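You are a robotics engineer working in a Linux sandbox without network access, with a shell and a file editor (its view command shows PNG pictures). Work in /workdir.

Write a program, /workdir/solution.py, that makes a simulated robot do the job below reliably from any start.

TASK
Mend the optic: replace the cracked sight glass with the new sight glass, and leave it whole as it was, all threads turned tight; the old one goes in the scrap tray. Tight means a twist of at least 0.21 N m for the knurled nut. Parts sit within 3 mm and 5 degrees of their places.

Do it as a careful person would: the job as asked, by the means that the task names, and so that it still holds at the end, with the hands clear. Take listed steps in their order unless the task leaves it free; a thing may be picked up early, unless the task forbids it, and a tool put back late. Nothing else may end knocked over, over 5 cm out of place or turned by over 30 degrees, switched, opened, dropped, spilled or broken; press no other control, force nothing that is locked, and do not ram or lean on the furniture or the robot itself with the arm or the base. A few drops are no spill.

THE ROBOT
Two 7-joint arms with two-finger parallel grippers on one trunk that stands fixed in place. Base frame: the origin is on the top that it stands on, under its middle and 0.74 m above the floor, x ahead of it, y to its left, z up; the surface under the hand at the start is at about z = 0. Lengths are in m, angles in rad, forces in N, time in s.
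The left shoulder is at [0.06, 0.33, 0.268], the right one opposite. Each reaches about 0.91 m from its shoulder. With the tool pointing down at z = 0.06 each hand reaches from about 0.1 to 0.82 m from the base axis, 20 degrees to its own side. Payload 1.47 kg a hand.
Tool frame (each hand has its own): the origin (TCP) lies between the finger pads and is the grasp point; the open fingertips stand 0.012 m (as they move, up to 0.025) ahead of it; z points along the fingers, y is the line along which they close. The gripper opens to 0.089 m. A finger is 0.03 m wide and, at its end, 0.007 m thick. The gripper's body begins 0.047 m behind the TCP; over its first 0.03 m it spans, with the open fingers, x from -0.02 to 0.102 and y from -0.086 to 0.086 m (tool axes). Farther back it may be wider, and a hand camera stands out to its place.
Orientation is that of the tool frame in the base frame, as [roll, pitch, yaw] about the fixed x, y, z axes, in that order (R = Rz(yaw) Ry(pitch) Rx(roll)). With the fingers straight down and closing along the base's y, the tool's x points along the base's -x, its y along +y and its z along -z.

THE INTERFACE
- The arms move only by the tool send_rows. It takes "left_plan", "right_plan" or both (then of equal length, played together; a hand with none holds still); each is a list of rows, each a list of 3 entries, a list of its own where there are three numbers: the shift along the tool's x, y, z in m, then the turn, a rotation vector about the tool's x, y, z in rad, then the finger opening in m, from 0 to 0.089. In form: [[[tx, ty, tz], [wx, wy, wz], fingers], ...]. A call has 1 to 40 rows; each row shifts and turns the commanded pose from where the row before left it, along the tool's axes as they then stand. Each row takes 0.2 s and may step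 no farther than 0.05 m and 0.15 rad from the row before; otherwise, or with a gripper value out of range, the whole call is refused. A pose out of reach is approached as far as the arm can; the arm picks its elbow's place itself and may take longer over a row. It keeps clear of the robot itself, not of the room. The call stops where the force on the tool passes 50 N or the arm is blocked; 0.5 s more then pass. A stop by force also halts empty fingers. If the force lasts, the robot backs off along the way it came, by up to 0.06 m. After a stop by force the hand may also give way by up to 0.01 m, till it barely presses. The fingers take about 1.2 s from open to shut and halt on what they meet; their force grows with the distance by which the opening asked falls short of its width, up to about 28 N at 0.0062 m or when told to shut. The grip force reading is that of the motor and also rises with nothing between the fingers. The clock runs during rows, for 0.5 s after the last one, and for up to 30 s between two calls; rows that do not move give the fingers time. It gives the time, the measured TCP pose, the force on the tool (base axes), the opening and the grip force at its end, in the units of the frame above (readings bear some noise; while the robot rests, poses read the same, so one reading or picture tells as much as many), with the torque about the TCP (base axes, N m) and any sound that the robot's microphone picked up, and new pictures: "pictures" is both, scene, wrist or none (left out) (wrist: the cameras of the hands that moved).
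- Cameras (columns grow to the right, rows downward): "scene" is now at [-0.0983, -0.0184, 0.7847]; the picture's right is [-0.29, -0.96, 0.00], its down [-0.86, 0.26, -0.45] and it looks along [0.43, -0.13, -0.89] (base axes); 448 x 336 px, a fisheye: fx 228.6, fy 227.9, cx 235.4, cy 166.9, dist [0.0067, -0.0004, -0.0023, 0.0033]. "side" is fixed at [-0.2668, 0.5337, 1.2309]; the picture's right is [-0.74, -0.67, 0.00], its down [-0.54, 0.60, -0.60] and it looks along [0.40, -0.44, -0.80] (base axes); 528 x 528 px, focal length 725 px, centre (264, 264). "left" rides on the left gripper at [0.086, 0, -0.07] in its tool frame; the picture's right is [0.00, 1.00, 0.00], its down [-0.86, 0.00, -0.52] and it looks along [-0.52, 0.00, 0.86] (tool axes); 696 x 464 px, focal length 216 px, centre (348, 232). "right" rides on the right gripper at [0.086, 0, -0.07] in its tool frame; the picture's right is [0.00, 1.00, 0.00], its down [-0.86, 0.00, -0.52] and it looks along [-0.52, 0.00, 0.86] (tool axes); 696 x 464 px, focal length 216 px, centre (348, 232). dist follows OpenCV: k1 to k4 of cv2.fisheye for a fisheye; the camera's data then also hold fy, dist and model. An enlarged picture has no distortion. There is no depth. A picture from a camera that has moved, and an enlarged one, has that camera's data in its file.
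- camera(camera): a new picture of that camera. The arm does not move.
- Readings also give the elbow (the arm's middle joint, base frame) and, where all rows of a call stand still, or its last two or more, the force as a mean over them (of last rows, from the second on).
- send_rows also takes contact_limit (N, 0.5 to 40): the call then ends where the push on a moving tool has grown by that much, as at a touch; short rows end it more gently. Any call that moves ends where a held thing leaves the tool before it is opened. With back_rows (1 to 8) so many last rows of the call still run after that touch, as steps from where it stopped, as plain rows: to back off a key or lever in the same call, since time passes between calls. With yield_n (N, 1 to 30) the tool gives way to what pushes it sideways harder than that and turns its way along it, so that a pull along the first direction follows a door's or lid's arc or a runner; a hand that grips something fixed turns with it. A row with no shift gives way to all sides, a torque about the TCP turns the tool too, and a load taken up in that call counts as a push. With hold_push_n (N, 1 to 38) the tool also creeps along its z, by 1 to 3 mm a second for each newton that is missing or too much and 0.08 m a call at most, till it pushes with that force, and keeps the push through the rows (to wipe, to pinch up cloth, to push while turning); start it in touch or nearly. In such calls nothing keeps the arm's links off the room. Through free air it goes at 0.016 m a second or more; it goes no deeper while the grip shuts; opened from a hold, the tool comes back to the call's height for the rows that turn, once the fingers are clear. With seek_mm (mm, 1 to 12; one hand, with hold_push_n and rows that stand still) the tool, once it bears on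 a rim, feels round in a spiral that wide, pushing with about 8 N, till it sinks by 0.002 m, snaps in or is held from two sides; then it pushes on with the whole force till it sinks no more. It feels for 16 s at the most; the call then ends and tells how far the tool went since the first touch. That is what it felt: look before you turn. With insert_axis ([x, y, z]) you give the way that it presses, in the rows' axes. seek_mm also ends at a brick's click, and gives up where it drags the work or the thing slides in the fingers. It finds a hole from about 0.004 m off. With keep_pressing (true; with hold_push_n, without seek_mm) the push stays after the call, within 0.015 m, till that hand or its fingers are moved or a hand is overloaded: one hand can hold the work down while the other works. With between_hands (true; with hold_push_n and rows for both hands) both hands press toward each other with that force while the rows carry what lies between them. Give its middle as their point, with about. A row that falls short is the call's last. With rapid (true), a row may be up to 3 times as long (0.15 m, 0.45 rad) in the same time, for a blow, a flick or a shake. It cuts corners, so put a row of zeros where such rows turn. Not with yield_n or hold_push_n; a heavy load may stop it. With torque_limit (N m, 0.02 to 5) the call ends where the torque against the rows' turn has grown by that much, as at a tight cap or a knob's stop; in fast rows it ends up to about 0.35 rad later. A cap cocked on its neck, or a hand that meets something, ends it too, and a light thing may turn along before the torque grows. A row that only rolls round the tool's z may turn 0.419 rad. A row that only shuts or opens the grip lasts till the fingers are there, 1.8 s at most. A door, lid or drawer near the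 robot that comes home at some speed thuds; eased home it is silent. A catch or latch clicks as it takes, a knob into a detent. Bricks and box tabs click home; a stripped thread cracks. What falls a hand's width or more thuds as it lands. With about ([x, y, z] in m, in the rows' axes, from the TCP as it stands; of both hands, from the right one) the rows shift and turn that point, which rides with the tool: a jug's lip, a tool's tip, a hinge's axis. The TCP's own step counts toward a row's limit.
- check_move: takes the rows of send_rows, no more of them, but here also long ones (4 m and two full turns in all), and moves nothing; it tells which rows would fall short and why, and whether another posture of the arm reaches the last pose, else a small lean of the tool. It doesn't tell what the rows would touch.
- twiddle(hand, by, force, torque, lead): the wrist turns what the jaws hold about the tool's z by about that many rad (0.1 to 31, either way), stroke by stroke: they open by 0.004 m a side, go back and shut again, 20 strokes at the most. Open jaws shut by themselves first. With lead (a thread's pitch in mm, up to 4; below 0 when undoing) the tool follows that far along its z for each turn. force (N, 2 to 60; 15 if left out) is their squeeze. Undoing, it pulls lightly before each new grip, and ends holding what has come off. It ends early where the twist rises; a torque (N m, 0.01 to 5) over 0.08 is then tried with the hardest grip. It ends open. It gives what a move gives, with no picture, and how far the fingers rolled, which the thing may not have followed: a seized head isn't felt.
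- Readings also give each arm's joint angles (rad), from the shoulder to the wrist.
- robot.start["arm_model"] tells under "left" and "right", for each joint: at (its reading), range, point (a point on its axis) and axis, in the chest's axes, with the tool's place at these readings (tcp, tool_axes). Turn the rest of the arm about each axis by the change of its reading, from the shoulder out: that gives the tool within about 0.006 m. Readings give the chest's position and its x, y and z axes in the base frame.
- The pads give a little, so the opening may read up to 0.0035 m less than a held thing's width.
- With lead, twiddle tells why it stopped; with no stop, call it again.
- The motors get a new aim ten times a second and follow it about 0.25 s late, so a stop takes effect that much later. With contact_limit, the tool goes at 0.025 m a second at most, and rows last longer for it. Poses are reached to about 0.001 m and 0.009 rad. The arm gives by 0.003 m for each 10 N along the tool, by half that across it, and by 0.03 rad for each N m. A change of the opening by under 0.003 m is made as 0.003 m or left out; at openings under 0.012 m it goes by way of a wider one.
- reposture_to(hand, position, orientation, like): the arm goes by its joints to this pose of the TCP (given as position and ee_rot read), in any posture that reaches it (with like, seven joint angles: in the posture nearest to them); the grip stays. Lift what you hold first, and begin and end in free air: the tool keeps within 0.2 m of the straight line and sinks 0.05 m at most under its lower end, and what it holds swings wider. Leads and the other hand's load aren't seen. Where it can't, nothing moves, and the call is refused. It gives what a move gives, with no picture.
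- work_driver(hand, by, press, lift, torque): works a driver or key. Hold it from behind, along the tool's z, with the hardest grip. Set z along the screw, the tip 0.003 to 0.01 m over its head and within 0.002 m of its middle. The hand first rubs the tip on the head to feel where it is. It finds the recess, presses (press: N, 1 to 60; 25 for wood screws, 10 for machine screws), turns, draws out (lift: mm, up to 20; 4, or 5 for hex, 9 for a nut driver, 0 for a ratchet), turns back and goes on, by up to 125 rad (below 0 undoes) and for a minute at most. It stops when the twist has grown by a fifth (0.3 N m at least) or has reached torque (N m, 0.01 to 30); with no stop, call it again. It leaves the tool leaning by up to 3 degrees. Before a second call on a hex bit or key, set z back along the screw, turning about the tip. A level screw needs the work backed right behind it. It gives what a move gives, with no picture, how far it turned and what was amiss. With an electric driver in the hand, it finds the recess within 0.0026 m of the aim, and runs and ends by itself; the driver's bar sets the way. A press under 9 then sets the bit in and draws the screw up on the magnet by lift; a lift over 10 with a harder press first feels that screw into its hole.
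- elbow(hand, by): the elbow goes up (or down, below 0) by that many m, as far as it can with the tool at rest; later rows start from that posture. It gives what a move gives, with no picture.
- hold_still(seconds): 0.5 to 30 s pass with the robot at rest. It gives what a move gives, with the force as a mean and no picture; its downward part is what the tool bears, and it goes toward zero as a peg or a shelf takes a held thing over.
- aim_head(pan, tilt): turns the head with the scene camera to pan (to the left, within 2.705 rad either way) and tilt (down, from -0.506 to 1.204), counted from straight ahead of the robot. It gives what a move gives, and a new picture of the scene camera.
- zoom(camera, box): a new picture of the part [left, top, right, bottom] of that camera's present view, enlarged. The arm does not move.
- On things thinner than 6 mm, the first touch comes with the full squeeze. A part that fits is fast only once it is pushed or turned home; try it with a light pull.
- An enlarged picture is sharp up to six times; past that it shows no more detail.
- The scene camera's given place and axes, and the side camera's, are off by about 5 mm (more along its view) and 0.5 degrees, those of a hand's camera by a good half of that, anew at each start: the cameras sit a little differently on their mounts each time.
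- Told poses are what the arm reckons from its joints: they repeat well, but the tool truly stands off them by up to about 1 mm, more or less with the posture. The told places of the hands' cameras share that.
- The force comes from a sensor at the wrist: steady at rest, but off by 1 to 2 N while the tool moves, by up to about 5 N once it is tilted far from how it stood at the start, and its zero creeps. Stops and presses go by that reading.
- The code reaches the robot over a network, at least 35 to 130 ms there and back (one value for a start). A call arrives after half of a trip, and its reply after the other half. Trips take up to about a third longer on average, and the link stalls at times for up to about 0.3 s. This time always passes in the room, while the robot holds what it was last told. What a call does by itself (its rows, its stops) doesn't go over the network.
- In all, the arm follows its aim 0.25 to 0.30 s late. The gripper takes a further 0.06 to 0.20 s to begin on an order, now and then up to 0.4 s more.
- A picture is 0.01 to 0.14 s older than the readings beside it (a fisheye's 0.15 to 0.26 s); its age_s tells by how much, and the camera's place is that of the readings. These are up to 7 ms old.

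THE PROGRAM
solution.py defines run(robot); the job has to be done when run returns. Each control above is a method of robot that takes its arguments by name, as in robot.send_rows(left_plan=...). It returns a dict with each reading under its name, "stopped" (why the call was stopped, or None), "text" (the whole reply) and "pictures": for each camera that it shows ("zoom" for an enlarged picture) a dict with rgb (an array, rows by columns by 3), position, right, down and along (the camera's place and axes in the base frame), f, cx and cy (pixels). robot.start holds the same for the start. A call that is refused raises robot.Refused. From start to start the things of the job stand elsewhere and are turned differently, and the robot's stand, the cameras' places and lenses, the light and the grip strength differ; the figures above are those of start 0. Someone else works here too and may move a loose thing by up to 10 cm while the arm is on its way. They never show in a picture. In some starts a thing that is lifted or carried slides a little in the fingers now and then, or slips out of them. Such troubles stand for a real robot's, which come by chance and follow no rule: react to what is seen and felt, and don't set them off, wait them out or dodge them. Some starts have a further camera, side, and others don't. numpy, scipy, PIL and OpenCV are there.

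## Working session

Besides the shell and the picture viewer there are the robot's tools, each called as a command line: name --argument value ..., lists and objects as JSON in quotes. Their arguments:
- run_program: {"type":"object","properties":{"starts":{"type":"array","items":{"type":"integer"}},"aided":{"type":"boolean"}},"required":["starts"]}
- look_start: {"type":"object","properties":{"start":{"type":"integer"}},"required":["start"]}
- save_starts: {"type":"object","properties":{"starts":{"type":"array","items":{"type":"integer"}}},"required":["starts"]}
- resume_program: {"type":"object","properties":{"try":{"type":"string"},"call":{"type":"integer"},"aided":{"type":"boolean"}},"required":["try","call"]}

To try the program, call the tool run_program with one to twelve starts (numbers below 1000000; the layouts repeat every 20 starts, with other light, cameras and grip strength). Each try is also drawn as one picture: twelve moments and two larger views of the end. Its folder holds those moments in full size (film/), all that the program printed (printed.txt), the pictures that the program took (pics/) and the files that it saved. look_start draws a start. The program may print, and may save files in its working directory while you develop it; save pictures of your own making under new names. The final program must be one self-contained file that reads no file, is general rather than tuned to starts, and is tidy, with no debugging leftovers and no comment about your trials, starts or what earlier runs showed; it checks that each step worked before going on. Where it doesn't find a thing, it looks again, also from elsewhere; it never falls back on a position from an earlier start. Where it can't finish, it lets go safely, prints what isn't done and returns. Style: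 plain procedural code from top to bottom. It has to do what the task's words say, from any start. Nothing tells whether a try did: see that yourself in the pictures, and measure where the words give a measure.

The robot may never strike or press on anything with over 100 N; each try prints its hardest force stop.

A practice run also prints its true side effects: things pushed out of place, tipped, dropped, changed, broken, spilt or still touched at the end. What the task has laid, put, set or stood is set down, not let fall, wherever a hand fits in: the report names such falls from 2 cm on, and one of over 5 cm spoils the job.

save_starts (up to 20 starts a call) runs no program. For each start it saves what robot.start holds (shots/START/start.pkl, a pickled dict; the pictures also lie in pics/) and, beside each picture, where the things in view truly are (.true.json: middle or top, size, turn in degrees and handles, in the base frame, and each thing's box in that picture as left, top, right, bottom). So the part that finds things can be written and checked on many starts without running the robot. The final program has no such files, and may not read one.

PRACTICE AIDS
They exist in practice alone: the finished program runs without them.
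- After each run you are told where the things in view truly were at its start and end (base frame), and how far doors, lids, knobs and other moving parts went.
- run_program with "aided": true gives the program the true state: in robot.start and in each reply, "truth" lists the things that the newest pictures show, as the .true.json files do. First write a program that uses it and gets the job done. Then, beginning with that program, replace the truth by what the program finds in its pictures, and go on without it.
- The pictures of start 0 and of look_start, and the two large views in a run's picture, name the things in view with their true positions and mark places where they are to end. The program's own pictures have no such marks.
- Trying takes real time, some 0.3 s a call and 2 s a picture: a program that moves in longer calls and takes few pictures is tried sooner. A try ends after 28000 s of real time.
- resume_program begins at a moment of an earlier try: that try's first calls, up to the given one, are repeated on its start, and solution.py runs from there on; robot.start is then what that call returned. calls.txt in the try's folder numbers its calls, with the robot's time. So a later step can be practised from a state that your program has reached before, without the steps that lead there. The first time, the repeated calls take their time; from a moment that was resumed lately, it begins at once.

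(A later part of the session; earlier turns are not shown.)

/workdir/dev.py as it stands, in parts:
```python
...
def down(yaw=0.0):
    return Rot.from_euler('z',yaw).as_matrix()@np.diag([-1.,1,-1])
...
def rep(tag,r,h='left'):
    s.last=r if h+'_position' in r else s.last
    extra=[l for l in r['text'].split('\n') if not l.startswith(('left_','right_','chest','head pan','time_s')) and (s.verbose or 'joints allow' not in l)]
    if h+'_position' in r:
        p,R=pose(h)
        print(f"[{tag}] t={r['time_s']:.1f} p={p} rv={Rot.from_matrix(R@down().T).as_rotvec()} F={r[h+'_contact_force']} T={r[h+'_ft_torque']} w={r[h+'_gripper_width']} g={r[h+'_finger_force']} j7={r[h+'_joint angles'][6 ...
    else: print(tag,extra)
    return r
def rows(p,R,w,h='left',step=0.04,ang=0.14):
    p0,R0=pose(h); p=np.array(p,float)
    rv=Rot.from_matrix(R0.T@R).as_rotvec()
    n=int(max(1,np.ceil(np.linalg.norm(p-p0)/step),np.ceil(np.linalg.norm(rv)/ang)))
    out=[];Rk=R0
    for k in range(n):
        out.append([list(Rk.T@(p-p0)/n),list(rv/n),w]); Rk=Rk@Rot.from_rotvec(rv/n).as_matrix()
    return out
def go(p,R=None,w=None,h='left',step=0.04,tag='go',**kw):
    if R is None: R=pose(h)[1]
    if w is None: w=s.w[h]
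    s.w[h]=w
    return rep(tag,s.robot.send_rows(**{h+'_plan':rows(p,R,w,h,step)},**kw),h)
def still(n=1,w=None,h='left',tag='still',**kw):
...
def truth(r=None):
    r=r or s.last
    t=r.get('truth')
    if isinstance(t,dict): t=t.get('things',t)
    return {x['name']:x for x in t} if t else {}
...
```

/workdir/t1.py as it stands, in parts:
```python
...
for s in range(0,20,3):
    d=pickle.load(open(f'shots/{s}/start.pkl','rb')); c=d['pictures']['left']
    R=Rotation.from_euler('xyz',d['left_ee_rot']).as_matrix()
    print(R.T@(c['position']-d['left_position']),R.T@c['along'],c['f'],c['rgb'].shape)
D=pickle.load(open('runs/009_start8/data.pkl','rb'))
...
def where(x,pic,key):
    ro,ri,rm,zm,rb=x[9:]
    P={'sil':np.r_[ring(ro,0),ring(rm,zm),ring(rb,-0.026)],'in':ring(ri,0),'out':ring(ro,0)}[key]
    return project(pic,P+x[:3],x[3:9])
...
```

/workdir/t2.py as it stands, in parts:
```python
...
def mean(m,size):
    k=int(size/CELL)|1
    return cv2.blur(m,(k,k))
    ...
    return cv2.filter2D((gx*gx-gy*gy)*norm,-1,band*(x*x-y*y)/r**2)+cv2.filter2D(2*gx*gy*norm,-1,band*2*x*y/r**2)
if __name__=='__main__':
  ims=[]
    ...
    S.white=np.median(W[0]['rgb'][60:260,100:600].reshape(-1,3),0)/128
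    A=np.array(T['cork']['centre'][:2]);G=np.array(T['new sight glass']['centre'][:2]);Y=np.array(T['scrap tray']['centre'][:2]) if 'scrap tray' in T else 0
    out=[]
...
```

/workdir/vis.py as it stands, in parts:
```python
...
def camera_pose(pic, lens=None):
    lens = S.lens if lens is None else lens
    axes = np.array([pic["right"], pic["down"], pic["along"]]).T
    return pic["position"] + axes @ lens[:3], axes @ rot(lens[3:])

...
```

```bash
cd /workdir
cat > prog.py <<'E'
"""Replaces the optic's cracked sight glass, with the left arm and its hand camera.

Poses are 4 x 4 matrices in the base frame. A part's origin is the middle of its underside.
"""
from types import SimpleNamespace

import cv2
import numpy as np
from scipy.ndimage import map_coordinates
from scipy.optimize import least_squares
from scipy.spatial import ConvexHull
from scipy.spatial.transform import Rotation


class Mishap(Exception):
    """A step did not work out."""


S = SimpleNamespace()  # the robot and all that is known so far; filled in by run()


# ---------------------------------------------------------------- geometry

def rot(vector):
    return Rotation.from_rotvec(vector).as_matrix()


def rotvec(axes):
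    return Rotation.from_matrix(axes).as_rotvec()


def pose(position=(0, 0, 0), axes=np.eye(3)):
    return np.vstack([np.column_stack([axes, position]), [0, 0, 0, 1]])


def upright(position, yaw=0.0):
    return pose(position, rot([0, 0, yaw]))


def hand_down(position, yaw=0.0):
    """The tool with its fingers down; at yaw 0 the camera is on the robot's side."""
    return pose(position, rot([0, 0, yaw]) @ FLIP)


def at_height(frame, z):
    return pose([*frame[:2, 3], z], frame[:3, :3])


def raised(frame, by):
    return at_height(frame, frame[2, 3] + by)


def apply(frame, points):
    return points @ frame[:3, :3].T + frame[:3, 3]


def heading(axes):
    """The turn about the vertical, counted within the span that the wrist allows."""
    _, _, z, w = Rotation.from_matrix(axes).as_quat()
    return (2 * np.arctan2(z, w) + 1.3) % (2 * np.pi) - 1.3


def between(start, goal, step, turn):
    """Tool poses from start to goal, at most step m and turn rad apart."""
    yaws = [heading(frame[:3, :3] @ FLIP) for frame in (start, goal)]
    leans = [rotvec(frame[:3, :3] @ FLIP @ rot([0, 0, -yaw])) for frame, yaw in zip((start, goal), yaws)]
    shift = goal[:3, 3] - start[:3, 3]
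    angle = abs(yaws[1] - yaws[0]) + np.linalg.norm(leans[1] - leans[0])
    count = int(max(np.linalg.norm(shift) / step, angle / turn)) + 1
    return [pose(start[:3, 3] + t * shift,
                 rot((1 - t) * leans[0] + t * leans[1]) @ rot([0, 0, (1 - t) * yaws[0] + t * yaws[1]]) @ FLIP)
            for t in np.linspace(0, 1, count + 1)]


def ring(radius, z, count=48):
    angles = np.arange(count) * 2 * np.pi / count
    return np.stack([radius * np.cos(angles), radius * np.sin(angles), np.full(count, z)], 1)


def drum(radius, low, high, count=12):
    return np.vstack([ring(radius, low, count), ring(radius, high, count)])


def box(xs, ys, zs):
    return np.array([[x, y, z] for x in xs for y in ys for z in zs], float)


def block(*spans):
    """Points that fill a box."""
    return box(*(np.linspace(low, high, int((high - low) / 0.015) + 2) for low, high in spans))


# ---------------------------------------------------------------- the things and the hand

def glass(seat):
    return SimpleNamespace(width=0.041, height=0.038, grip=0.036, seat=seat, entry=0.095, marks=[
        (ring(0.0205, 0.034), "blue", "line", 0.012),
        (ring(0.0205, 0.004), "blue", "line", 0.012),
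        (ring(0.0205, 0.038), "light", "any", 0.008),
        (ring(0.0170, 0.038), "light", "any", 0.008)])


# width: across the fingers; grip: the TCP's height over the underside; seat: the underside's height on the
# optic; entry: its height just before it engages; marks: outlines as (points, colour, kind, contrast).
PARTS = {
    "nut": SimpleNamespace(width=0.030, height=0.040, grip=0.027, seat=0.141, entry=0.156, marks=[
        (np.vstack([ring(0.0095, 0.040), drum(0.0115, 0.014, 0.0235, 48)]), "tan", "edge", 0.05),
        (ring(0.0062, 0.040), "light", "any", 0.03),
        (ring(0.0095, 0.040), "light", "any", 0.02)]),
    "head": SimpleNamespace(width=0.042, height=0.018, grip=0.0265, seat=0.123, entry=0.156, marks=[
        (box((-0.021, 0.021), (-0.021, 0.021), (0, 0.018)), "dark", "edge", 0.04),
        (box([-0.021], (-0.0135, 0.0135), (0.003, 0.015)), "light", "edge", 0.06),
        (ring(0.0033, 0.018), "light", "any", 0.02)]),
    "seal": SimpleNamespace(width=0.0488, height=0.014, grip=0.0255, seat=0.109, entry=0.152, marks=[
        (drum(0.0244, 0, 0.014, 48), "orange", "edge", 0.06),
        (ring(0.0244, 0.014), "light", "any", 0.02),
        (ring(0.0033, 0.014), "dark", "edge", 0.03)]),
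    "old glass": glass(0.076),
    "new glass": glass(0.076),
}
ROD_TOP = 0.152
THREAD_START = 0.147  # height of the nut's underside where its thread takes
PITCH = 0.001
TIGHT = 0.21
TRAY_FLOOR = 0.004

SOLIDS = {  # convex pieces that the hand keeps clear of
    "optic": [box((-0.06, 0.06), (-0.062, 0.062), (0, 0.01)), box((-0.01, 0.01), (-0.048, 0.048), (0, 0.04)),
              box((0, 0.058), (-0.018, 0.018), (0, 0.072)), drum(0.026, 0, 0.09), drum(0.004, 0, ROD_TOP)],
    "leaflet": [np.vstack([box((0, 0.2), (-0.212, 0.212), [0]), box([0.135], (-0.212, 0.212), [0.267])])],
    "tray": [box((-0.067, 0.067), (-0.057, 0.057), (0, 0.031))],
    "robot": [drum(0.08, 0, 0.25) + (0.06, 0.33, 0), drum(0.08, 0, 0.25) + (0.06, -0.33, 0),
              box((-0.1, 0.04), (-0.06, 0.06), (0, 0.1))],
    "head": [box((-0.021, 0.021), (-0.021, 0.021), (0, 0.018))],
    **{name: [drum(part.width * 0.52, 0, part.height)] for name, part in PARTS.items() if name != "head"},
}

FLIP = np.diag([-1.0, 1.0, -1.0])
MOUNT = pose((0.086, 0, -0.07), rot([0, -0.5435, 0]) @ rot([0, 0, np.pi / 2]))  # the camera in the tool frame
HAND = np.vstack([block((-0.035, 0.035), (-0.055, 0.055), (-0.15, -0.047)),
                  block((-0.057, -0.035), (-0.04, 0.04), (-0.118, -0.08)),
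                  block((0.035, 0.113), (-0.018, 0.018), (-0.1, -0.065))])
YAWS = np.arange(-2, 12) * np.pi / 8
LOOKOUTS = [(0.27, 0.10), (0.29, -0.15), (0.30, 0.28), (0.38, 0.05), (0.24, -0.02)]
LOOKOUT_HEIGHT = 0.40
CELL = 0.001
TABLE = np.stack(np.meshgrid(np.arange(0.02, 0.62, CELL), np.arange(-0.5, 0.6, CELL), indexing="ij"), -1)


def hand_points(width):
    """The gripper and what it holds, in the tool frame."""
    side = np.vstack([block((-0.016, 0.016), (width / 2, width / 2 + 0.015), (-0.025, 0.02)),
                      block((-0.016, 0.016), (width / 2, width / 2 + 0.046), (-0.085, -0.022))])
    held = [apply(S.grip, SOLIDS[S.held][0])] if S.held else []
    return np.vstack([HAND, side, side * (1, -1, 1), *held])


def solids(skip=()):
    return [apply(frame, solid) for name, frame in S.where.items()
            if name not in skip and name != S.held for solid in SOLIDS[name]]


def clearances(tools, width, skip=()):
    """The gap between the hand and the things round it, for each of these tool poses."""
    hulls = [ConvexHull(solid).equations for solid in solids(skip)]
    points = hand_points(width)
    return np.array([min((apply(tool, points) @ hull[:, :3].T + hull[:, 3]).max(1).min() for hull in hulls)
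                     for tool in tools])


# ---------------------------------------------------------------- pictures

def camera_of(pic):
    return pose(pic["position"], np.array([pic["right"], pic["down"], pic["along"]]).T)


def project(pic, points, lens=None):
    """Pixels of base-frame points; lens is the shift and turn by which the camera sits off its told pose."""
    lens = S.lens if lens is None else lens
    camera = camera_of(pic) @ pose(lens[:3], rot(lens[3:]))
    rays = (points - camera[:3, 3]) @ camera[:3, :3]
    return rays[..., :2] / np.maximum(rays[..., 2:], 1e-3) * pic["f"] + (pic["cx"] - 0.5, pic["cy"] - 0.5)


def channel(pic, colour):
    """How light, dark, tan, orange, red or blue each pixel is, against the grey of the table."""
    if colour not in pic:
        r, g, b = cv2.split(cv2.GaussianBlur((pic["rgb"] / S.white).astype(np.float32), (0, 0), 1.0))
        total = r + g + b + 40
        rg, gb, light = (r - g) / total, (g - b) / total, np.log(total) / 6
        pic.update(light=light, dark=-light, tan=gb + np.minimum(rg, 0.3 - 1.5 * rg) / 2,
                   orange=np.minimum(rg, 4 * gb), red=rg - 2 * np.abs(gb), blue=(b - (r + g) / 2) / total)
    return pic[colour]


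def zoom(left, top, right, bottom):
    pic = S.robot.zoom(camera="left", box=[float(v) for v in (left, top, right, bottom)])["pictures"]["zoom"]
    S.tool = camera_of(pic) @ np.linalg.inv(MOUNT)
    return pic


def overview():
    pic = S.robot.camera(camera="left")["pictures"]["left"]
    S.tool = camera_of(pic) @ np.linalg.inv(MOUNT)
    return pic


def close_up(point, radius):
    """An enlarged picture of what lies within radius of a point."""
    full = S.robot.start["pictures"]["left"]
    size = np.array(full["rgb"].shape[1::-1])
    ray = apply(np.linalg.inv(S.tool @ MOUNT), point)
    depth = max(ray[2], 0.05)
    half = np.clip(full["f"] * radius / depth, size[1] / 12, size[1] / 2) * size / size[1]
    middle = np.clip(ray[:2] / depth * full["f"] + (full["cx"], full["cy"]), half, size - half)
    return zoom(*(middle - half), *(middle + half))


def tiles():
    """Enlarged pictures of the table ahead of the fingers."""
    return [zoom(left, top, left + 232, top + 155) for top in (0, 115) for left in (136, 328)]


# ---------------------------------------------------------------- rough search, on maps of the table

def on_plane(pic, image, z):
    """An image laid out over TABLE, as if all it shows lay at height z."""
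    pixels = project(pic, np.dstack([TABLE, np.full(TABLE.shape[:2], z)])).astype(np.float32)
    return cv2.remap(image.astype(np.float32), pixels, None, cv2.INTER_LINEAR)


def open_view(pic, skip):
    """The pixels that neither the fingers nor known things cover."""
    mask = np.ones(pic["rgb"].shape[:2], np.uint8)
    mask[max(0, int(pic["cy"] + 0.16 * pic["f"])):] = 0
    for solid in solids(skip):
        pixels = np.clip(project(pic, solid), -20000, 20000).astype(np.int32)
        cv2.fillConvexPoly(mask, cv2.convexHull(pixels), 0)
    return cv2.erode(mask, np.ones((5, 5)))


def averaged(chart, size):
    cells = int(size / CELL) | 1
    return cv2.blur(chart, (cells, cells))


def patches(pic, mask, colour, level, z, size):
    """For each place, the share of a square of that size that has the colour."""
    image = channel(pic, colour)
    if colour == "dark":
        image = image - np.median(image)
    return averaged(on_plane(pic, np.clip(image / level, 0, 1) * mask, z), size)


def circles(pic, mask, colour, level, z, radii):
    """For each place, how well the edges round it run along circles of these radii."""
    gx, gy = np.gradient(cv2.GaussianBlur(on_plane(pic, channel(pic, colour), z), (0, 0), 0.7))
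    weight = (cv2.erode(on_plane(pic, mask, z), np.ones((5, 5))) > 0.99) / (gx * gx + gy * gy + level ** 2)
    x, y = np.mgrid[-25:26, -25:26] * CELL + 1e-9
    band = sum(np.exp(-0.5 * ((np.hypot(x, y) - radius) / CELL) ** 2) for radius in radii)
    band /= band.sum() * (x * x + y * y)
    return (cv2.filter2D((gx * gx - gy * gy) * weight, -1, band * (x * x - y * y))
            + cv2.filter2D(2 * gx * gy * weight, -1, band * 2 * x * y))


def likeness(pic, name, z):
    """For each place, how much it looks as if the part stood there with its underside at z."""
    mask = open_view(pic, [name] + (["tray"] if z == TRAY_FLOOR else []))
    if name == "nut":
        return patches(pic, mask, "tan", 0.1, z + 0.032, 0.022)
    if name == "head":
        return patches(pic, mask, "dark", 0.15, z + 0.012, 0.046)
    if name == "seal":
        return patches(pic, mask, "orange", 0.15, z + 0.010, 0.05)
    return (circles(pic, mask, "light", 0.003, z + 0.038, (0.017, 0.0205))
            + sum(circles(pic, mask, "blue", 0.004, z + height, [0.0205]) for height in (0.004, 0.034)))


def peaks(chart, least, count=3):
    """The best places of a chart, best first."""
    places = []
    while len(places) < count and chart.max() > least:
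        places.append(TABLE[np.unravel_index(chart.argmax(), chart.shape)])
        chart = chart * (np.linalg.norm(TABLE - places[-1], axis=2) > 0.025)
    return places


def spot_leaflet(pic):
    """The leaflet's front edge is the longest step from the table up to something lighter."""
    light = on_plane(pic, channel(pic, "light"), 0)
    seen = on_plane(pic, open_view(pic, S.where), 0) > 0.99
    step = np.clip(np.roll(light, -5, 0) - np.roll(light, 5, 0), 0, 0.03) / 0.03 * np.roll(seen, 5, 0)
    best = (0.5, None)
    for yaw in np.radians(np.arange(-30, 30.1, 1.0)):
        line = np.zeros((421, 421), np.float32)
        end = 210 * np.array([np.cos(yaw), -np.sin(yaw)])
        cv2.line(line, *(tuple(int(v) for v in np.rint(210 + sign * end)) for sign in (-1, 1)), 1.0, 5)
        chart = cv2.filter2D(step.astype(np.float32), -1, line / line.sum(), borderType=cv2.BORDER_CONSTANT)
        if chart.max() > best[0]:
            best = (chart.max(), upright([*peaks(chart, 0, 1)[0], 0], yaw))
    return best[1]


def spot_tray(pic):
    """The tray is the red patch of its size."""
    red = on_plane(pic, channel(pic, "red") * open_view(pic, ["tray", *PARTS]), 0.02) > 0.07
    for outline in cv2.findContours(red.astype(np.uint8), cv2.RETR_EXTERNAL, cv2.CHAIN_APPROX_SIMPLE)[0]:
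        (column, row), (first, second), angle = cv2.minAreaRect(outline)
        if 0.095 < min(first, second) * CELL and 0.12 < max(first, second) * CELL < 0.175:
            yaw = np.radians(90 - angle if first > second else -angle)
            return upright([*TABLE[int(row), int(column)], 0], yaw)
    return None


# ---------------------------------------------------------------- exact poses, from outlines

def trace(pixels, count=72):
    """Even samples along the hull of some pixels: as weights of those pixels, with outward normals."""
    hull = cv2.convexHull(pixels.astype(np.float32), returnPoints=False)[:, 0]
    after = np.roll(hull, -1)
    sides = pixels[after] - pixels[hull]
    lengths = np.linalg.norm(sides, axis=1) + 1e-9
    ends = np.cumsum(lengths)
    at = (np.arange(count) + 0.5) / count * ends[-1]
    side = np.searchsorted(ends, at)
    rest = (ends[side] - at) / lengths[side]
    mix = np.zeros((count, len(pixels)))
    mix[np.arange(count), hull[side]] = rest
    mix[np.arange(count), after[side]] += 1 - rest
    return mix, sides[side, ::-1] * (1, -1) / lengths[side, None]


def find_edges(pic, mark, pixels, normals, reach):
    """The nearest strong edge or line along each normal, and how far it can be trusted."""
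    _, colour, kind, contrast = mark
    image = channel(pic, colour)
    offsets = np.linspace(-reach, reach, 4 * reach + 1)

    def sample(extra):
        at = pixels[:, None] + (offsets[:, None] + extra) * normals[:, None]
        return map_coordinates(image, [at[..., 1], at[..., 0]], order=1, cval=np.nan)

    value = sample(0) - np.maximum(sample(-5), sample(5)) if kind == "line" else sample(-1.5) - sample(1.5)
    value = np.nan_to_num(np.abs(value) if kind == "any" else value)
    best = np.argmax((value * np.exp(-0.5 * (offsets / reach) ** 2))[:, 1:-1], 1) + 1
    before, peak, after = (value[np.arange(len(best)), best + d] for d in (-1, 0, 1))
    shift = offsets[best] + 0.25 * np.clip((before - after) / np.minimum(before - 2 * peak + after, -1e-9), -1, 1)
    return pixels + shift[:, None] * normals, np.clip(peak / contrast - 0.3, 0, 1)


def fit(pics, name, start, spread, reaches=(32, 16, 8, 4, 3), axes=np.eye(3), lens_spread=(0,) * 6):
    """Fits a part's marks to pictures; spread tells how far it may shift and turn along the axes.

    Gives its pose, the share of each mark that the pictures bear out, and the camera's correction.
    """
    part = PARTS[name]
    spread = np.r_[spread, lens_spread]
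    free = spread > 0
    middle = apply(start, np.array([0, 0, part.height / 2]))

    def unpack(x):
        change = np.zeros(12)
        change[free] = x * spread[free]
        turn = rot(axes @ change[3:6])
        return pose(middle + axes @ change[:3] - turn @ middle, turn) @ start, S.lens + change[6:]

    def misses(x):
        frame, lens = unpack(x)
        return np.array([np.sum((project(pic, apply(frame, points), lens) - edges) * normals, 1)
                         for pic, points, edges, normals in matches])

    def cost(x):
        scaled = misses(x) / max(0.7, reach / 5)
        return np.r_[(trust * np.sign(scaled) * np.sqrt(np.log1p(scaled ** 2))).ravel(), x]

    x = np.zeros(free.sum())
    for reach in reaches:
        frame, lens = unpack(x)
        matches, trust = [], []
        for pic in pics:
            for mark in part.marks:
                mix, normals = trace(project(pic, apply(frame, mark[0]), lens))
                points = mix @ mark[0]
                edges, weight = find_edges(pic, mark, project(pic, apply(frame, points), lens), normals, reach)
                matches.append((pic, points, edges, normals))
                trust.append(weight)
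        trust = np.array(trust)
        x = least_squares(cost, x, max_nfev=12).x
    support = np.mean((np.abs(misses(x)) < 2) & (trust > 0.4), 1).reshape(len(pics), -1).mean(0)
    frame, lens = unpack(x)
    return frame, support, lens


# ---------------------------------------------------------------- moving

def take_reading(reply):
    S.reading = reply
    S.tool = pose(reply["left_position"], Rotation.from_euler("xyz", reply["left_ee_rot"]).as_matrix())


def rows_along(tools):
    steps = [np.linalg.inv(a) @ b for a, b in zip(tools, tools[1:])]
    return [[step[:3, 3].tolist(), rotvec(step[:3, :3]).tolist(), S.opening] for step in steps]


def play(rows, **limits):
    """Plays rows and tells whether they were stopped."""
    for first in range(0, len(rows), 40):
        take_reading(S.robot.send_rows(left_plan=rows[first:first + 40], **limits))
        if S.held and S.reading["left_gripper_width"] < PARTS[S.held].width - 0.006:
            name, S.held = S.held, None
            raise Mishap(f"the {name} slipped out of the fingers")
        if S.reading["stopped"]:
            return True
    return False


def still(count=1):
    return [[[0, 0, 0], [0, 0, 0], S.opening]] * count


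def set_fingers(opening):
    S.opening = float(opening)
    play(still())


def move(*goals):
    """Moves through free air, straight from goal to goal."""
    tools = [S.tool]
    for goal in goals:
        tools += between(tools[-1], goal, 0.035, 0.14)[1:]
    play(rows_along(tools) + still())
    if np.linalg.norm(S.tool[:3, 3] - goals[-1][:3, 3]) > 0.006:
        raise Mishap("the arm did not get where it was sent")


def feel(by, limit, step=0.004):
    """Goes straight up or down and tells whether it met something."""
    return play(rows_along(between(S.tool, raised(S.tool, by), step, 0.14)), contact_limit=limit)


def route(goal):
    """Up, across at the lowest clear height, and down."""
    for height in np.arange(max(S.tool[2, 3], goal[2, 3]), 0.5, 0.015):
        corners = [at_height(S.tool, height), at_height(goal, height)]
        if clearances(between(*corners, 0.02, 0.2), max(S.opening, 0.04)).min() > 0.012:
            return corners + [goal]
    raise Mishap("there is no clear way")


def travel(goal):
    move(*route(goal))


def reachable(goal):
    tools = [S.tool]
    for corner in route(goal):
        tools += between(tools[-1], corner, 0.2, 1.0)[1:]
    return "every row is in reach" in S.robot.check_move(left_plan=rows_along(tools))["text"]


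def best_of(tools, width, skip):
    """Of several tool poses, one in reach that leaves the hand room, with the wrist near yaw 0."""
    gaps = clearances(tools, width, skip)
    merit = np.minimum(gaps, 0.015) - 0.001 * np.abs([heading(tool[:3, :3] @ FLIP) for tool in tools])
    for k in np.argsort(-merit):
        if gaps[k] > 0.002 and reachable(tools[k]):
            return tools[k]
    raise Mishap("the hand has no room there")


def take_up_stations():
    """Swings the right arm aside and brings the left one into its working posture."""
    for hand, position, yaw, like in (("right", [0.15, -0.75, 0.45], -2.3, [-1.25, 0, 0, 1.7, 0, 1.5, -2.1]),
                                      ("left", [0.33, 0.15, 0.42], 0.0, [1.1, -0.5, -0.4, 1.95, -0.2, 1.65, -2.4])):
        rise = max(0.0, 0.43 - S.reading[hand + "_position"][2])
        S.robot.send_rows(**{hand + "_plan": [[[0, 0, -rise / 5], [0, 0, 0], S.opening]] * 5})
        angles = Rotation.from_matrix(hand_down(position, yaw)[:3, :3]).as_euler("xyz").tolist()
        take_reading(S.robot.reposture_to(hand=hand, position=position, orientation=angles, like=like))


# ---------------------------------------------------------------- finding things

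ON_TABLE = (0.005, 0.005, 0, 0, 0, 0)


def middle_of(name, frame):
    return apply(frame, np.array([0, 0, PARTS[name].height / 2]))


def convincing(name, support):
    return support.mean() > 0.3


def sight(name, guess, spread=ON_TABLE):
    """The pose of a part that stands near a guess, or None."""
    pic = close_up(middle_of(name, guess), 0.045)
    if name == "head":
        spread = (*spread[:5], 0.1)
    frame, support, _ = fit([pic], name, guess, spread, (8, 4, 3) if "glass" in name else (32, 16, 8, 4, 3))
    return frame if convincing(name, support) else None


def search(name):
    """Looks for a part on the table, from one lookout after another."""
    for lookout in LOOKOUTS:
        if np.linalg.norm(S.tool[:3, 3] - (*lookout, LOOKOUT_HEIGHT)) > 0.01:
            travel(hand_down([*lookout, LOOKOUT_HEIGHT]))
        chart = np.max([likeness(pic, name, 0) for pic in tiles()], 0)
        for place in peaks(chart, 0.25):
            frame = sight(name, pose([*place, 0], S.where.get(name, pose())[:3, :3]))
            if frame is not None:
                S.where[name] = frame
                return
    raise Mishap(f"the {name} is nowhere to be seen")


def survey():
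    """Finds the leaflet, the tray and, roughly, the optic."""
    for lookout in LOOKOUTS:
        move(hand_down([*lookout, LOOKOUT_HEIGHT]))
        pic = overview()
        if lookout == LOOKOUTS[0]:
            S.white = np.median(pic["rgb"][40:240, 100:-100].reshape(-1, 3), 0) / 128
        for name, spot in (("leaflet", spot_leaflet), ("tray", spot_tray)):
            frame = spot(pic) if name not in S.where else None
            if frame is not None:
                S.where[name] = frame
        if "optic" not in S.where:
            mask = open_view(pic, S.where)
            chart = patches(pic, mask, "blue", 0.1, 0.008, 0.1) * patches(pic, mask, "tan", 0.1, 0.17, 0.018)
            for place in peaks(chart, 0.25):
                frame = aim_at_cork(place)[0]
                if frame is not None:
                    stack_at(frame[:2, 3])
                    break
        if {"leaflet", "tray", "optic"} <= set(S.where):
            return
    raise Mishap("the optic, the tray or the leaflet is nowhere to be seen")


def stack_at(axis):
    S.where["optic"] = upright([*axis, 0])
    for name in ("nut", "head", "seal", "old glass"):
        S.where[name] = upright([*axis, PARTS[name].seat])


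def aim_at_cork(place):
    """The pose of the nut on the optic, near a place, or None; and the picture of it."""
    seat = PARTS["nut"].seat
    pic = close_up(np.array([*place, seat + 0.03]), 0.035)
    near = np.linalg.norm(TABLE - place, axis=2) < 0.03
    for place in peaks(patches(pic, 1, "tan", 0.1, seat + 0.034, 0.022) * near, 0.3, 1):
        frame, support, _ = fit([pic], "nut", upright([*place, seat]), ON_TABLE)
        if support[0] > 0.3:
            return frame, pic
    return None, pic


def calibrate():
    """Looks at the cork from several sides; that gives the optic's axis and how the camera truly sits."""
    axis = S.where["optic"][:2, 3]
    pics, places = [], []
    for offset, height, yaw in (((0.03, 0.04), 0.28, 0), ((-0.02, -0.04), 0.28, 0), ((0, 0), 0.28, 1.5),
                                ((0, 0), 0.28, 3), ((0, 0), 0.215, 3), ((0, 0), 0.215, 1.5), ((0, 0), 0.215, 0)):
        move(hand_down([*(axis + offset), height], yaw))
        frame, pic = aim_at_cork(axis)
        if frame is not None:
            pics.append(pic)
            places.append(frame[:3, 3])
    if len(pics) < 6:
        raise Mishap("the cork was not seen well enough")
    frame, support, lens = fit(pics, "nut", upright(np.mean(places, 0)), ON_TABLE, (60, 40, 20, 10, 5, 3, 3),
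                               lens_spread=(0.003,) * 3 + (0.005,) * 3)
    if support[0] < 0.5:
        raise Mishap("the views of the cork do not agree")
    S.lens = lens
    stack_at(frame[:2, 3])


# ---------------------------------------------------------------- taking and placing parts

def wide_open(name):
    return PARTS[name].width + 0.02


def on_optic(name):
    offset = S.where[name][:3, 3] - S.where["optic"][:3, 3]
    return np.linalg.norm(offset[:2]) < 0.01 and offset[2] > 0.05


def grasp_for(name):
    frame = S.where[name]
    position = frame[:3, 3] + (0, 0, PARTS[name].grip)
    yaws = YAWS
    if name == "head":
        yaws = [heading(frame[:3, :3] @ rot([0, 0, k * np.pi / 2])) for k in range(4)]
    return best_of([hand_down(position, yaw) for yaw in yaws], wide_open(name), PARTS if on_optic(name) else [name])


def centred_on(name):
    """The tool over the middle of a part that stands between the open fingers."""
    frame = S.where[name]
    yaw = heading(S.tool[:3, :3] @ FLIP)
    if name == "head":
        yaw += (heading(frame[:3, :3]) - yaw + np.pi / 4) % (np.pi / 2) - np.pi / 4
    return hand_down(frame[:3, 3] + (0, 0, PARTS[name].grip), yaw)


def look_again(name):
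    frame = sight(name, S.where[name])
    if frame is None:
        raise Mishap(f"the {name} is not where it was")
    S.where[name] = frame


def reach_for(name):
    """Brings the open fingers round a part, looking at it on the way."""
    set_fingers(wide_open(name))
    grasp = grasp_for(name)
    hover = max(grasp[2, 3] + 0.05, ROD_TOP + 0.035 if on_optic(name) else 0)
    travel(at_height(grasp, hover))
    look_again(name)
    grasp = centred_on(name)
    move(at_height(grasp, hover))
    if feel(grasp[2, 3] - S.tool[2, 3], 5):
        raise Mishap(f"the fingers met something on their way round the {name}")
    look_again(name)
    move(centred_on(name))


def close_on(name):
    part = PARTS[name]
    set_fingers(part.width - 0.012)
    if abs(S.reading["left_gripper_width"] - part.width) > 0.004:
        raise Mishap(f"the fingers did not close on the {name}")


def hold(name):
    S.held, S.grip = name, np.linalg.inv(S.tool) @ S.where[name]


def lift_off():
    """Draws the held part straight up, off the rod or the table."""
    height = ROD_TOP + 0.015 if on_optic(S.held) else S.where[S.held][2, 3] + 0.015
    if feel(height - (S.tool @ S.grip)[2, 3], 15):
        raise Mishap(f"the {S.held} does not come free")


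def pick(name):
    reach_for(name)
    close_on(name)
    hold(name)
    lift_off()


def look_in_hand():
    """Measures how the held part sits between the fingers."""
    name = S.held
    pic = close_up(middle_of(name, S.tool @ S.grip), 0.04)
    spread = (0.004, 0.001, 0.004, 0, 0.1, 0.01 if name == "head" else 0)
    frame, support, _ = fit([pic], name, S.tool @ S.grip, spread, (16, 8, 4, 3), S.tool[:3, :3])
    if convincing(name, support):
        S.grip = np.linalg.inv(S.tool) @ frame


def tool_for(goal):
    """The tool pose that puts the held part at a goal."""
    return goal @ np.linalg.inv(S.grip)


def bring(goal):
    """Moves the held part to a goal close by, and corrects by sight."""
    for _ in range(4):
        move(tool_for(goal))
        look_in_hand()
        error = np.linalg.inv(goal) @ S.tool @ S.grip
        if np.linalg.norm(error[:2, 3]) < 0.0003 and np.linalg.norm(rotvec(error[:3, :3])) < 0.015:
            break


def best_goal(position, skip):
    """The held part upright at a position, turned so that the hand has room."""
    turn = heading((S.tool @ S.grip)[:3, :3]) - heading(S.tool[:3, :3] @ FLIP)
    tools = [tool_for(upright(position, yaw + turn)) for yaw in YAWS]
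    return best_of(tools, wide_open(S.held), skip) @ S.grip


def let_go():
    name, S.held = S.held, None
    S.where[name] = S.tool @ S.grip
    set_fingers(wide_open(name))
    return name


def set_down(goal):
    """Stands the held part on the table or in the tray, by touch."""
    travel(tool_for(raised(goal, 0.04)))
    look_in_hand()
    move(tool_for(raised(goal, 0.035)))
    if feel(-0.03, 4) or not feel(-0.01, 3, 0.0015):
        raise Mishap(f"the {S.held} did not come to stand where it should")
    name = let_go()
    S.where[name] = at_height(S.where[name], goal[2, 3])
    move(raised(S.tool, 0.05))


def free_spot(name):
    """The place nearest to the optic where a part can wait with room for the hand all round."""
    hulls = [ConvexHull(solid[:, :2]).equations for solid in solids([name])]
    spots = TABLE[::10, ::10].reshape(-1, 2)
    gaps = np.min([(spots @ hull[:, :2].T + hull[:, 2]).max(1) for hull in hulls], 0)
    spots = spots[gaps > 0.055]
    for spot in spots[np.argsort(np.linalg.norm(spots - S.where["optic"][:2, 3], axis=1))]:
        tool = hand_down([*spot, PARTS[name].grip])
        if clearances([tool], wide_open(name), [name])[0] > 0.02 and reachable(tool):
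            return spot
    raise Mishap(f"there is no room for the {name} on the table")


def put_aside():
    set_down(best_goal([*free_spot(S.held), 0], []))


def put_in_tray():
    travel(hand_down([S.where["tray"][0, 3] + 0.02, S.where["tray"][1, 3], 0.25]))
    tray = spot_tray(overview())
    if tray is not None:
        S.where["tray"] = tray
    set_down(best_goal([*S.where["tray"][:2, 3], TRAY_FLOOR], ["tray"]))


def lower_onto_optic(depth):
    """Threads the held part over the rod and lowers it till its underside rests at that height."""
    name = S.held
    axis = S.where["optic"][:2, 3]
    if name == "head":
        goal = upright([*axis, depth], S.head_yaw)
    else:
        goal = best_goal([*axis, depth], PARTS.keys() | {"optic"})
    travel(tool_for(at_height(goal, ROD_TOP + 0.015)))
    look_in_hand()
    bring(at_height(goal, PARTS[name].entry))
    for _ in range(3):
        feel(depth - 0.003 - (S.tool @ S.grip)[2, 3], 5, 0.002)
        if (S.tool @ S.grip)[2, 3] < depth + 0.002:
            return
        play(still(2), hold_push_n=5, seek_mm=3)
        if (S.tool @ S.grip)[2, 3] < depth + 0.002:
            return
    raise Mishap(f"the {name} does not go down to its seat")


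def put_back():
    lower_onto_optic(PARTS[S.held].seat)
    name = let_go()
    frame = sight(name, at_height(S.where[name], PARTS[name].seat), (0.003, 0.003, 0.003, 0, 0, 0))
    move(at_height(S.tool, ROD_TOP + 0.035))


# ---------------------------------------------------------------- the nut

def roll(angle, pace, lead=PITCH, **limits):
    """Turns the tool about its own axis, following the thread; above 0 tightens."""
    count = int(abs(angle) / pace) + 1
    return play([[[0, 0, angle / count * lead / (2 * np.pi)], [0, 0, angle / count], S.opening]] * count, **limits)


def roll_room(way):
    """How far the wrist can still turn, tightening (1) or undoing (-1)."""
    joint, yaw = S.reading["left_joint angles"][6], heading(S.tool[:3, :3] @ FLIP)
    low, high = S.robot.start["arm_model"]["left"]["range"][6]
    return max(0.0, min(joint - low - 0.15, yaw + 1.1) if way > 0 else min(high - joint - 0.15, 4.7 - yaw))


def new_grip(way):
    """Lets go of the nut, winds the wrist back and grips it again."""
    set_fingers(0.042)
    roll(-way * roll_room(-way), 0.41, lead=0)
    play(still())
    look_at_nut()
    move(centred_on("nut"))
    close_on("nut")


def look_at_nut():
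    frame = sight("nut", S.where["nut"], (0.001, 0.001, 0.003, 0, 0, 0))
    if frame is None:
        raise Mishap("the nut is not on the rod")
    S.where["nut"] = frame


def twist():
    """The tightening torque that the hand applies."""
    return S.reading["left_ft_torque"][2]


def unscrew_nut():
    reach_for("nut")
    for _ in range(14):
        new_grip(-1)
        angle = roll_room(-1)
        roll(-angle, 0.41)
        S.where["nut"] = raised(S.where["nut"], angle * PITCH / (2 * np.pi))
        if S.where["nut"][2, 3] > THREAD_START - 0.002:
            rest = S.reading["left_contact_force"][2]
            play([[[0, 0, -0.0015], [0, 0, 0], S.opening]] + still(2))
            if abs(S.reading["left_contact_force"][2] - rest) < 2:
                S.where["nut"] = raised(S.where["nut"], 0.0015)
                hold("nut")
                return lift_off()
            play([[[0, 0, 0.0015], [0, 0, 0], S.opening]])
    raise Mishap("the nut does not come off")


def screw_on_nut():
    lower_onto_optic(THREAD_START)
    let_go()
    for _ in range(16):
        new_grip(1)
        start = heading(S.tool[:3, :3] @ FLIP)
        seated = roll(roll_room(1), 0.2, torque_limit=0.1)
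        S.where["nut"] = raised(S.where["nut"], (heading(S.tool[:3, :3] @ FLIP) - start) * PITCH / (2 * np.pi))
        if seated:
            if roll(min(1.0, roll_room(1)), 0.03, torque_limit=max(0.05, 0.33 - abs(twist()))):
                break
    else:
        raise Mishap("the nut does not come tight")
    set_fingers(wide_open("nut"))
    look_at_nut()


# ---------------------------------------------------------------- the job

def run(robot):
    S.robot, S.white, S.lens = robot, np.ones(3), np.zeros(6)
    S.where, S.held, S.grip, S.opening = {"robot": pose()}, None, None, 0.089
    take_reading(robot.start)
    take_up_stations()
    survey()
    calibrate()
    search("new glass")
    unscrew_nut()
    put_aside()
    reach_for("head")
    S.head_yaw = heading(S.where["head"][:3, :3])
    close_on("head")
    hold("head")
    lift_off()
    put_aside()
    pick("seal")
    put_aside()
    pick("old glass")
    put_in_tray()
    for name in ("new glass", "seal", "head"):
        pick(name)
        put_back()
    pick("nut")
    screw_on_nut()
    move(raised(S.tool, 0.15))
E
cat > wrap.py <<'E'
# dev wrapper: logs every call, compares with truth when aided, saves fits
import sys,os,time,pickle,traceback,json
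sys.path.insert(0,'/workdir')
import importlib, numpy as np, cv2
import prog as P
importlib.reload(P)
np.set_printoptions(precision=1,suppress=True,linewidth=250,sign=' ')
NAMES={'nut':'knurled nut','head':'optic head','seal':'top seal','old glass':'cracked sight glass','new glass':'new sight glass','tray':'scrap tray','leaflet':'leaflet'}
class W: pass
w=W(); w.n=0; w.truth={}; w.fits=[]; w.t=0; w.depth=0; w.log=None; w.tn={}
def log(*a):
    print(*a,file=w.log); w.log.flush()
def upd(r):
    t=r.get('truth')
    if isinstance(t,dict): t=t.get('things',t)
    for x in t or []:
        o=w.truth.get(x['name'])
        if o and 'centre' in x and x['name']!='cork' and NAMES.get(getattr(P.S,'held',None))!=x['name'] and np.linalg.norm(np.subtract(x['centre'],o['centre']))>0.004 :
            log('      TRUTH moved',x['name'],o['centre'],'->',x['centre'],'yaw',o['yaw'],x['yaw'],'tilt',x['tilt'])
        w.truth[x['name']]=x; w.tn[x['name']]=w.n
class R:
    def __init__(s,robot):
        s.robot=robot; s.start=robot.start; s.Refused=robot.Refused; upd(robot.start)
    def __getattr__(s,k):
        f=getattr(s.robot,k)
        def g(**kw):
            w.n+=1
            try: r=f(**kw)
            except s.Refused as e:
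                log(f'  #{w.n} {k} REFUSED',e); raise
            w.t=r.get('time_s',w.t)
            if k in('send_rows','reposture_to','hold_still'):
                R_=P.Rotation.from_euler('xyz',r['left_ee_rot']).as_matrix()
                yaw=P.heading(R_@P.FLIP)
                extra=[l[:230] for l in r['text'].split('\n') if not l.startswith(('left_','right_','chest','head pan','time_s','stopped in')) and 'joints allow' not in l and l.strip()]
                o={a:b for a,b in kw.items() if 'plan' not in a and k=='send_rows'}
                log(f"  #{w.n} t={w.t:.0f} {k[:4]}{len(kw.get('left_plan',[]))} {o or ''} p={np.array(r['left_position'])*1000} yaw={yaw:.2f} lean={np.degrees(R_[:2,2])} F={r['left_contact_force']} Tz={r['left_ft_torque'][2]} w={r['left_gripper_width']*1000:.1f} g={r['left_finger_force']}",('STOP '+r['stopped'][:200]) if r['stopped'] else '',extra or '')
                if k=='reposture_to': log('     joints',r['left_joint angles'],r['right_joint angles'])
            elif k=='check_move':
                if 'every row is in reach' not in r['text']: log(f'  #{w.n} check:',r['text'][:160].replace('\n',' '))
            for p in (r.get('pictures') or {}).values(): p['n']=w.n
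            upd(r)
            return r
        return g
def err(name,frame):
    x=w.truth.get(NAMES.get(name))
    if not x: return ''
    c=P.middle_of(name,frame) if name in P.PARTS else frame[:3,3]
    if name=='nut': c=P.apply(frame,np.array([0,0,0.019]))
    return f"err={(c-x['centre'])*1000} (tilt {x['tilt']} yaw {x['yaw']}{'' if w.tn[x['name']]==w.n else ' stale'})"
def desc(frame):
    return f"at={frame[:3,3]*1000} yaw={np.degrees(P.heading(frame[:3,:3])):.1f} lean={np.degrees(frame[:2,2])}"
def slim(p): return {k:(cv2.imencode('.png',v)[1] if k=='rgb' else v) for k,v in p.items() if k in('rgb','position','right','down','along','f','cx','cy','n')}
def hook():
    fit=P.fit
    def fit2(pics,name,start,spread,*a,**k):
        out=fit(pics,name,start,spread,*a,**k)
        log(f"    fit#{pics[-1].get('n')} {name} {desc(out[0])} d={(out[0][:3,3]-start[:3,3])*1000} sup={np.round(out[1]*100).astype(int)} {err(name,out[0])}",('lens',out[2]*1000) if len(pics)>1 else '')
        w.fits.append(dict(n=[p.get('n') for p in pics],cams=[{k:v for k,v in p.items() if k in('position','right','down','along','f','cx','cy','n')} for p in pics],name=name,start=start,spread=spread,a=a,k=k,out=out,lens=P.S.lens.copy(),white=P.S.white,truth=w.truth.get(NAMES[name]),held=P.S.held,tool=P.S.tool.copy(),where=dict(P.S.where)))
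        return out
    P.fit=fit2
    skip=set('rot rotvec pose upright hand_down at_height raised apply heading between ring drum box block glass hand_points solids clearances camera_of project channel zoom overview close_up tiles on_plane open_view averaged patches circles likeness trace find_edges fit take_reading rows_along play still set_fingers move feel route travel reachable middle_of convincing sight wide_open on_optic centred_on tool_for roll roll_room twist run stack_at look_again hold look_in_hand look_at_nut aim_at_cork cross lean_of angle_between levelled seat_of'.split())
    for k,f in list(vars(P).items()):
        if type(f).__name__=='function' and f.__module__=='prog' and k not in skip:
            def mk(k,f):
                def g(*a,**kw):
                    args=[x if isinstance(x,(str,int,float)) else getattr(x,'__name__','') for x in a]
                    if k!='peaks': log('>'*(w.depth+1),k,*args)
                    w.depth+=1
                    try: out=f(*a,**kw)
                    except P.Mishap as e:
                        if not getattr(e,'seen',0): log('!!! MISHAP in',k,e); e.seen=1
                        raise
                    finally: w.depth-=1
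                    if k=='peaks':
                        if len(a)<3: log('    peaks',[(tuple(np.round(p,3).tolist()),round(float(a[0][np.unravel_index(np.linalg.norm(P.TABLE-p,axis=2).argmin(),a[0].shape)]),2)) for p in out],'max',a[0].max())
                    elif isinstance(out,np.ndarray): log('    =',k,desc(out) if out.shape==(4,4) else out*1000)
                    if k.startswith('spot_'):
                        x=w.truth.get(NAMES.get(k[5:])); log('    truth',x and (x['centre'],x['yaw']))
                    return out
                g.__name__=k
                return g
            setattr(P,k,mk(k,f))
def start(robot,body=None):
    w.log=open('log.txt','w'); hook(); t0=time.process_time()
    r=R(robot)
    try: (body or P.run)(r)
    except Exception as e:
        log(traceback.format_exc()); print('EXC',repr(e)[:200])
    log('END',w.n,w.t,'cpu',time.process_time()-t0)
    pickle.dump(w.fits,open('fits.pkl','wb'))
    pickle.dump({k:v for k,v in vars(P.S).items() if k not in('robot','reading')},open('state.pkl','wb'))
    print('calls',w.n,'t',w.t)
E
cat > solution.py <<'E'
import sys; sys.path.insert(0,'/workdir')
import wrap
P=wrap.P
def body(robot):
    S=P.S; np=P.np
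    S.robot, S.white, S.lens = robot, np.ones(3), np.zeros(6)
    S.where, S.held, S.grip, S.opening = {"robot": P.pose()}, None, None, 0.089
    P.take_reading(robot.start)
    P.take_up_stations(); P.survey(); P.calibrate(); P.search("new glass")
    for n in('nut','head','seal'):
        S.where[n]=P.upright([*P.free_spot(n),0])
    del S.where['old glass']
    P.grasp_for('new glass')
    S.held='old glass'; S.grip=np.linalg.inv(P.hand_down([0,0,0.036]))
    P.best_goal([*S.where["tray"][:2, 3], P.TRAY_FLOOR], ["tray"])
def run(robot): wrap.start(robot,body)
E
python3 -c "
import prog as P, numpy as np
print(P.MOUNT.round(3))"
```

```text
[[ 0.    -0.856 -0.517  0.086]
 [ 1.     0.     0.     0.   ]
 [ 0.    -0.517  0.856 -0.07 ]
 [ 0.     0.     0.     1.   ]]
```

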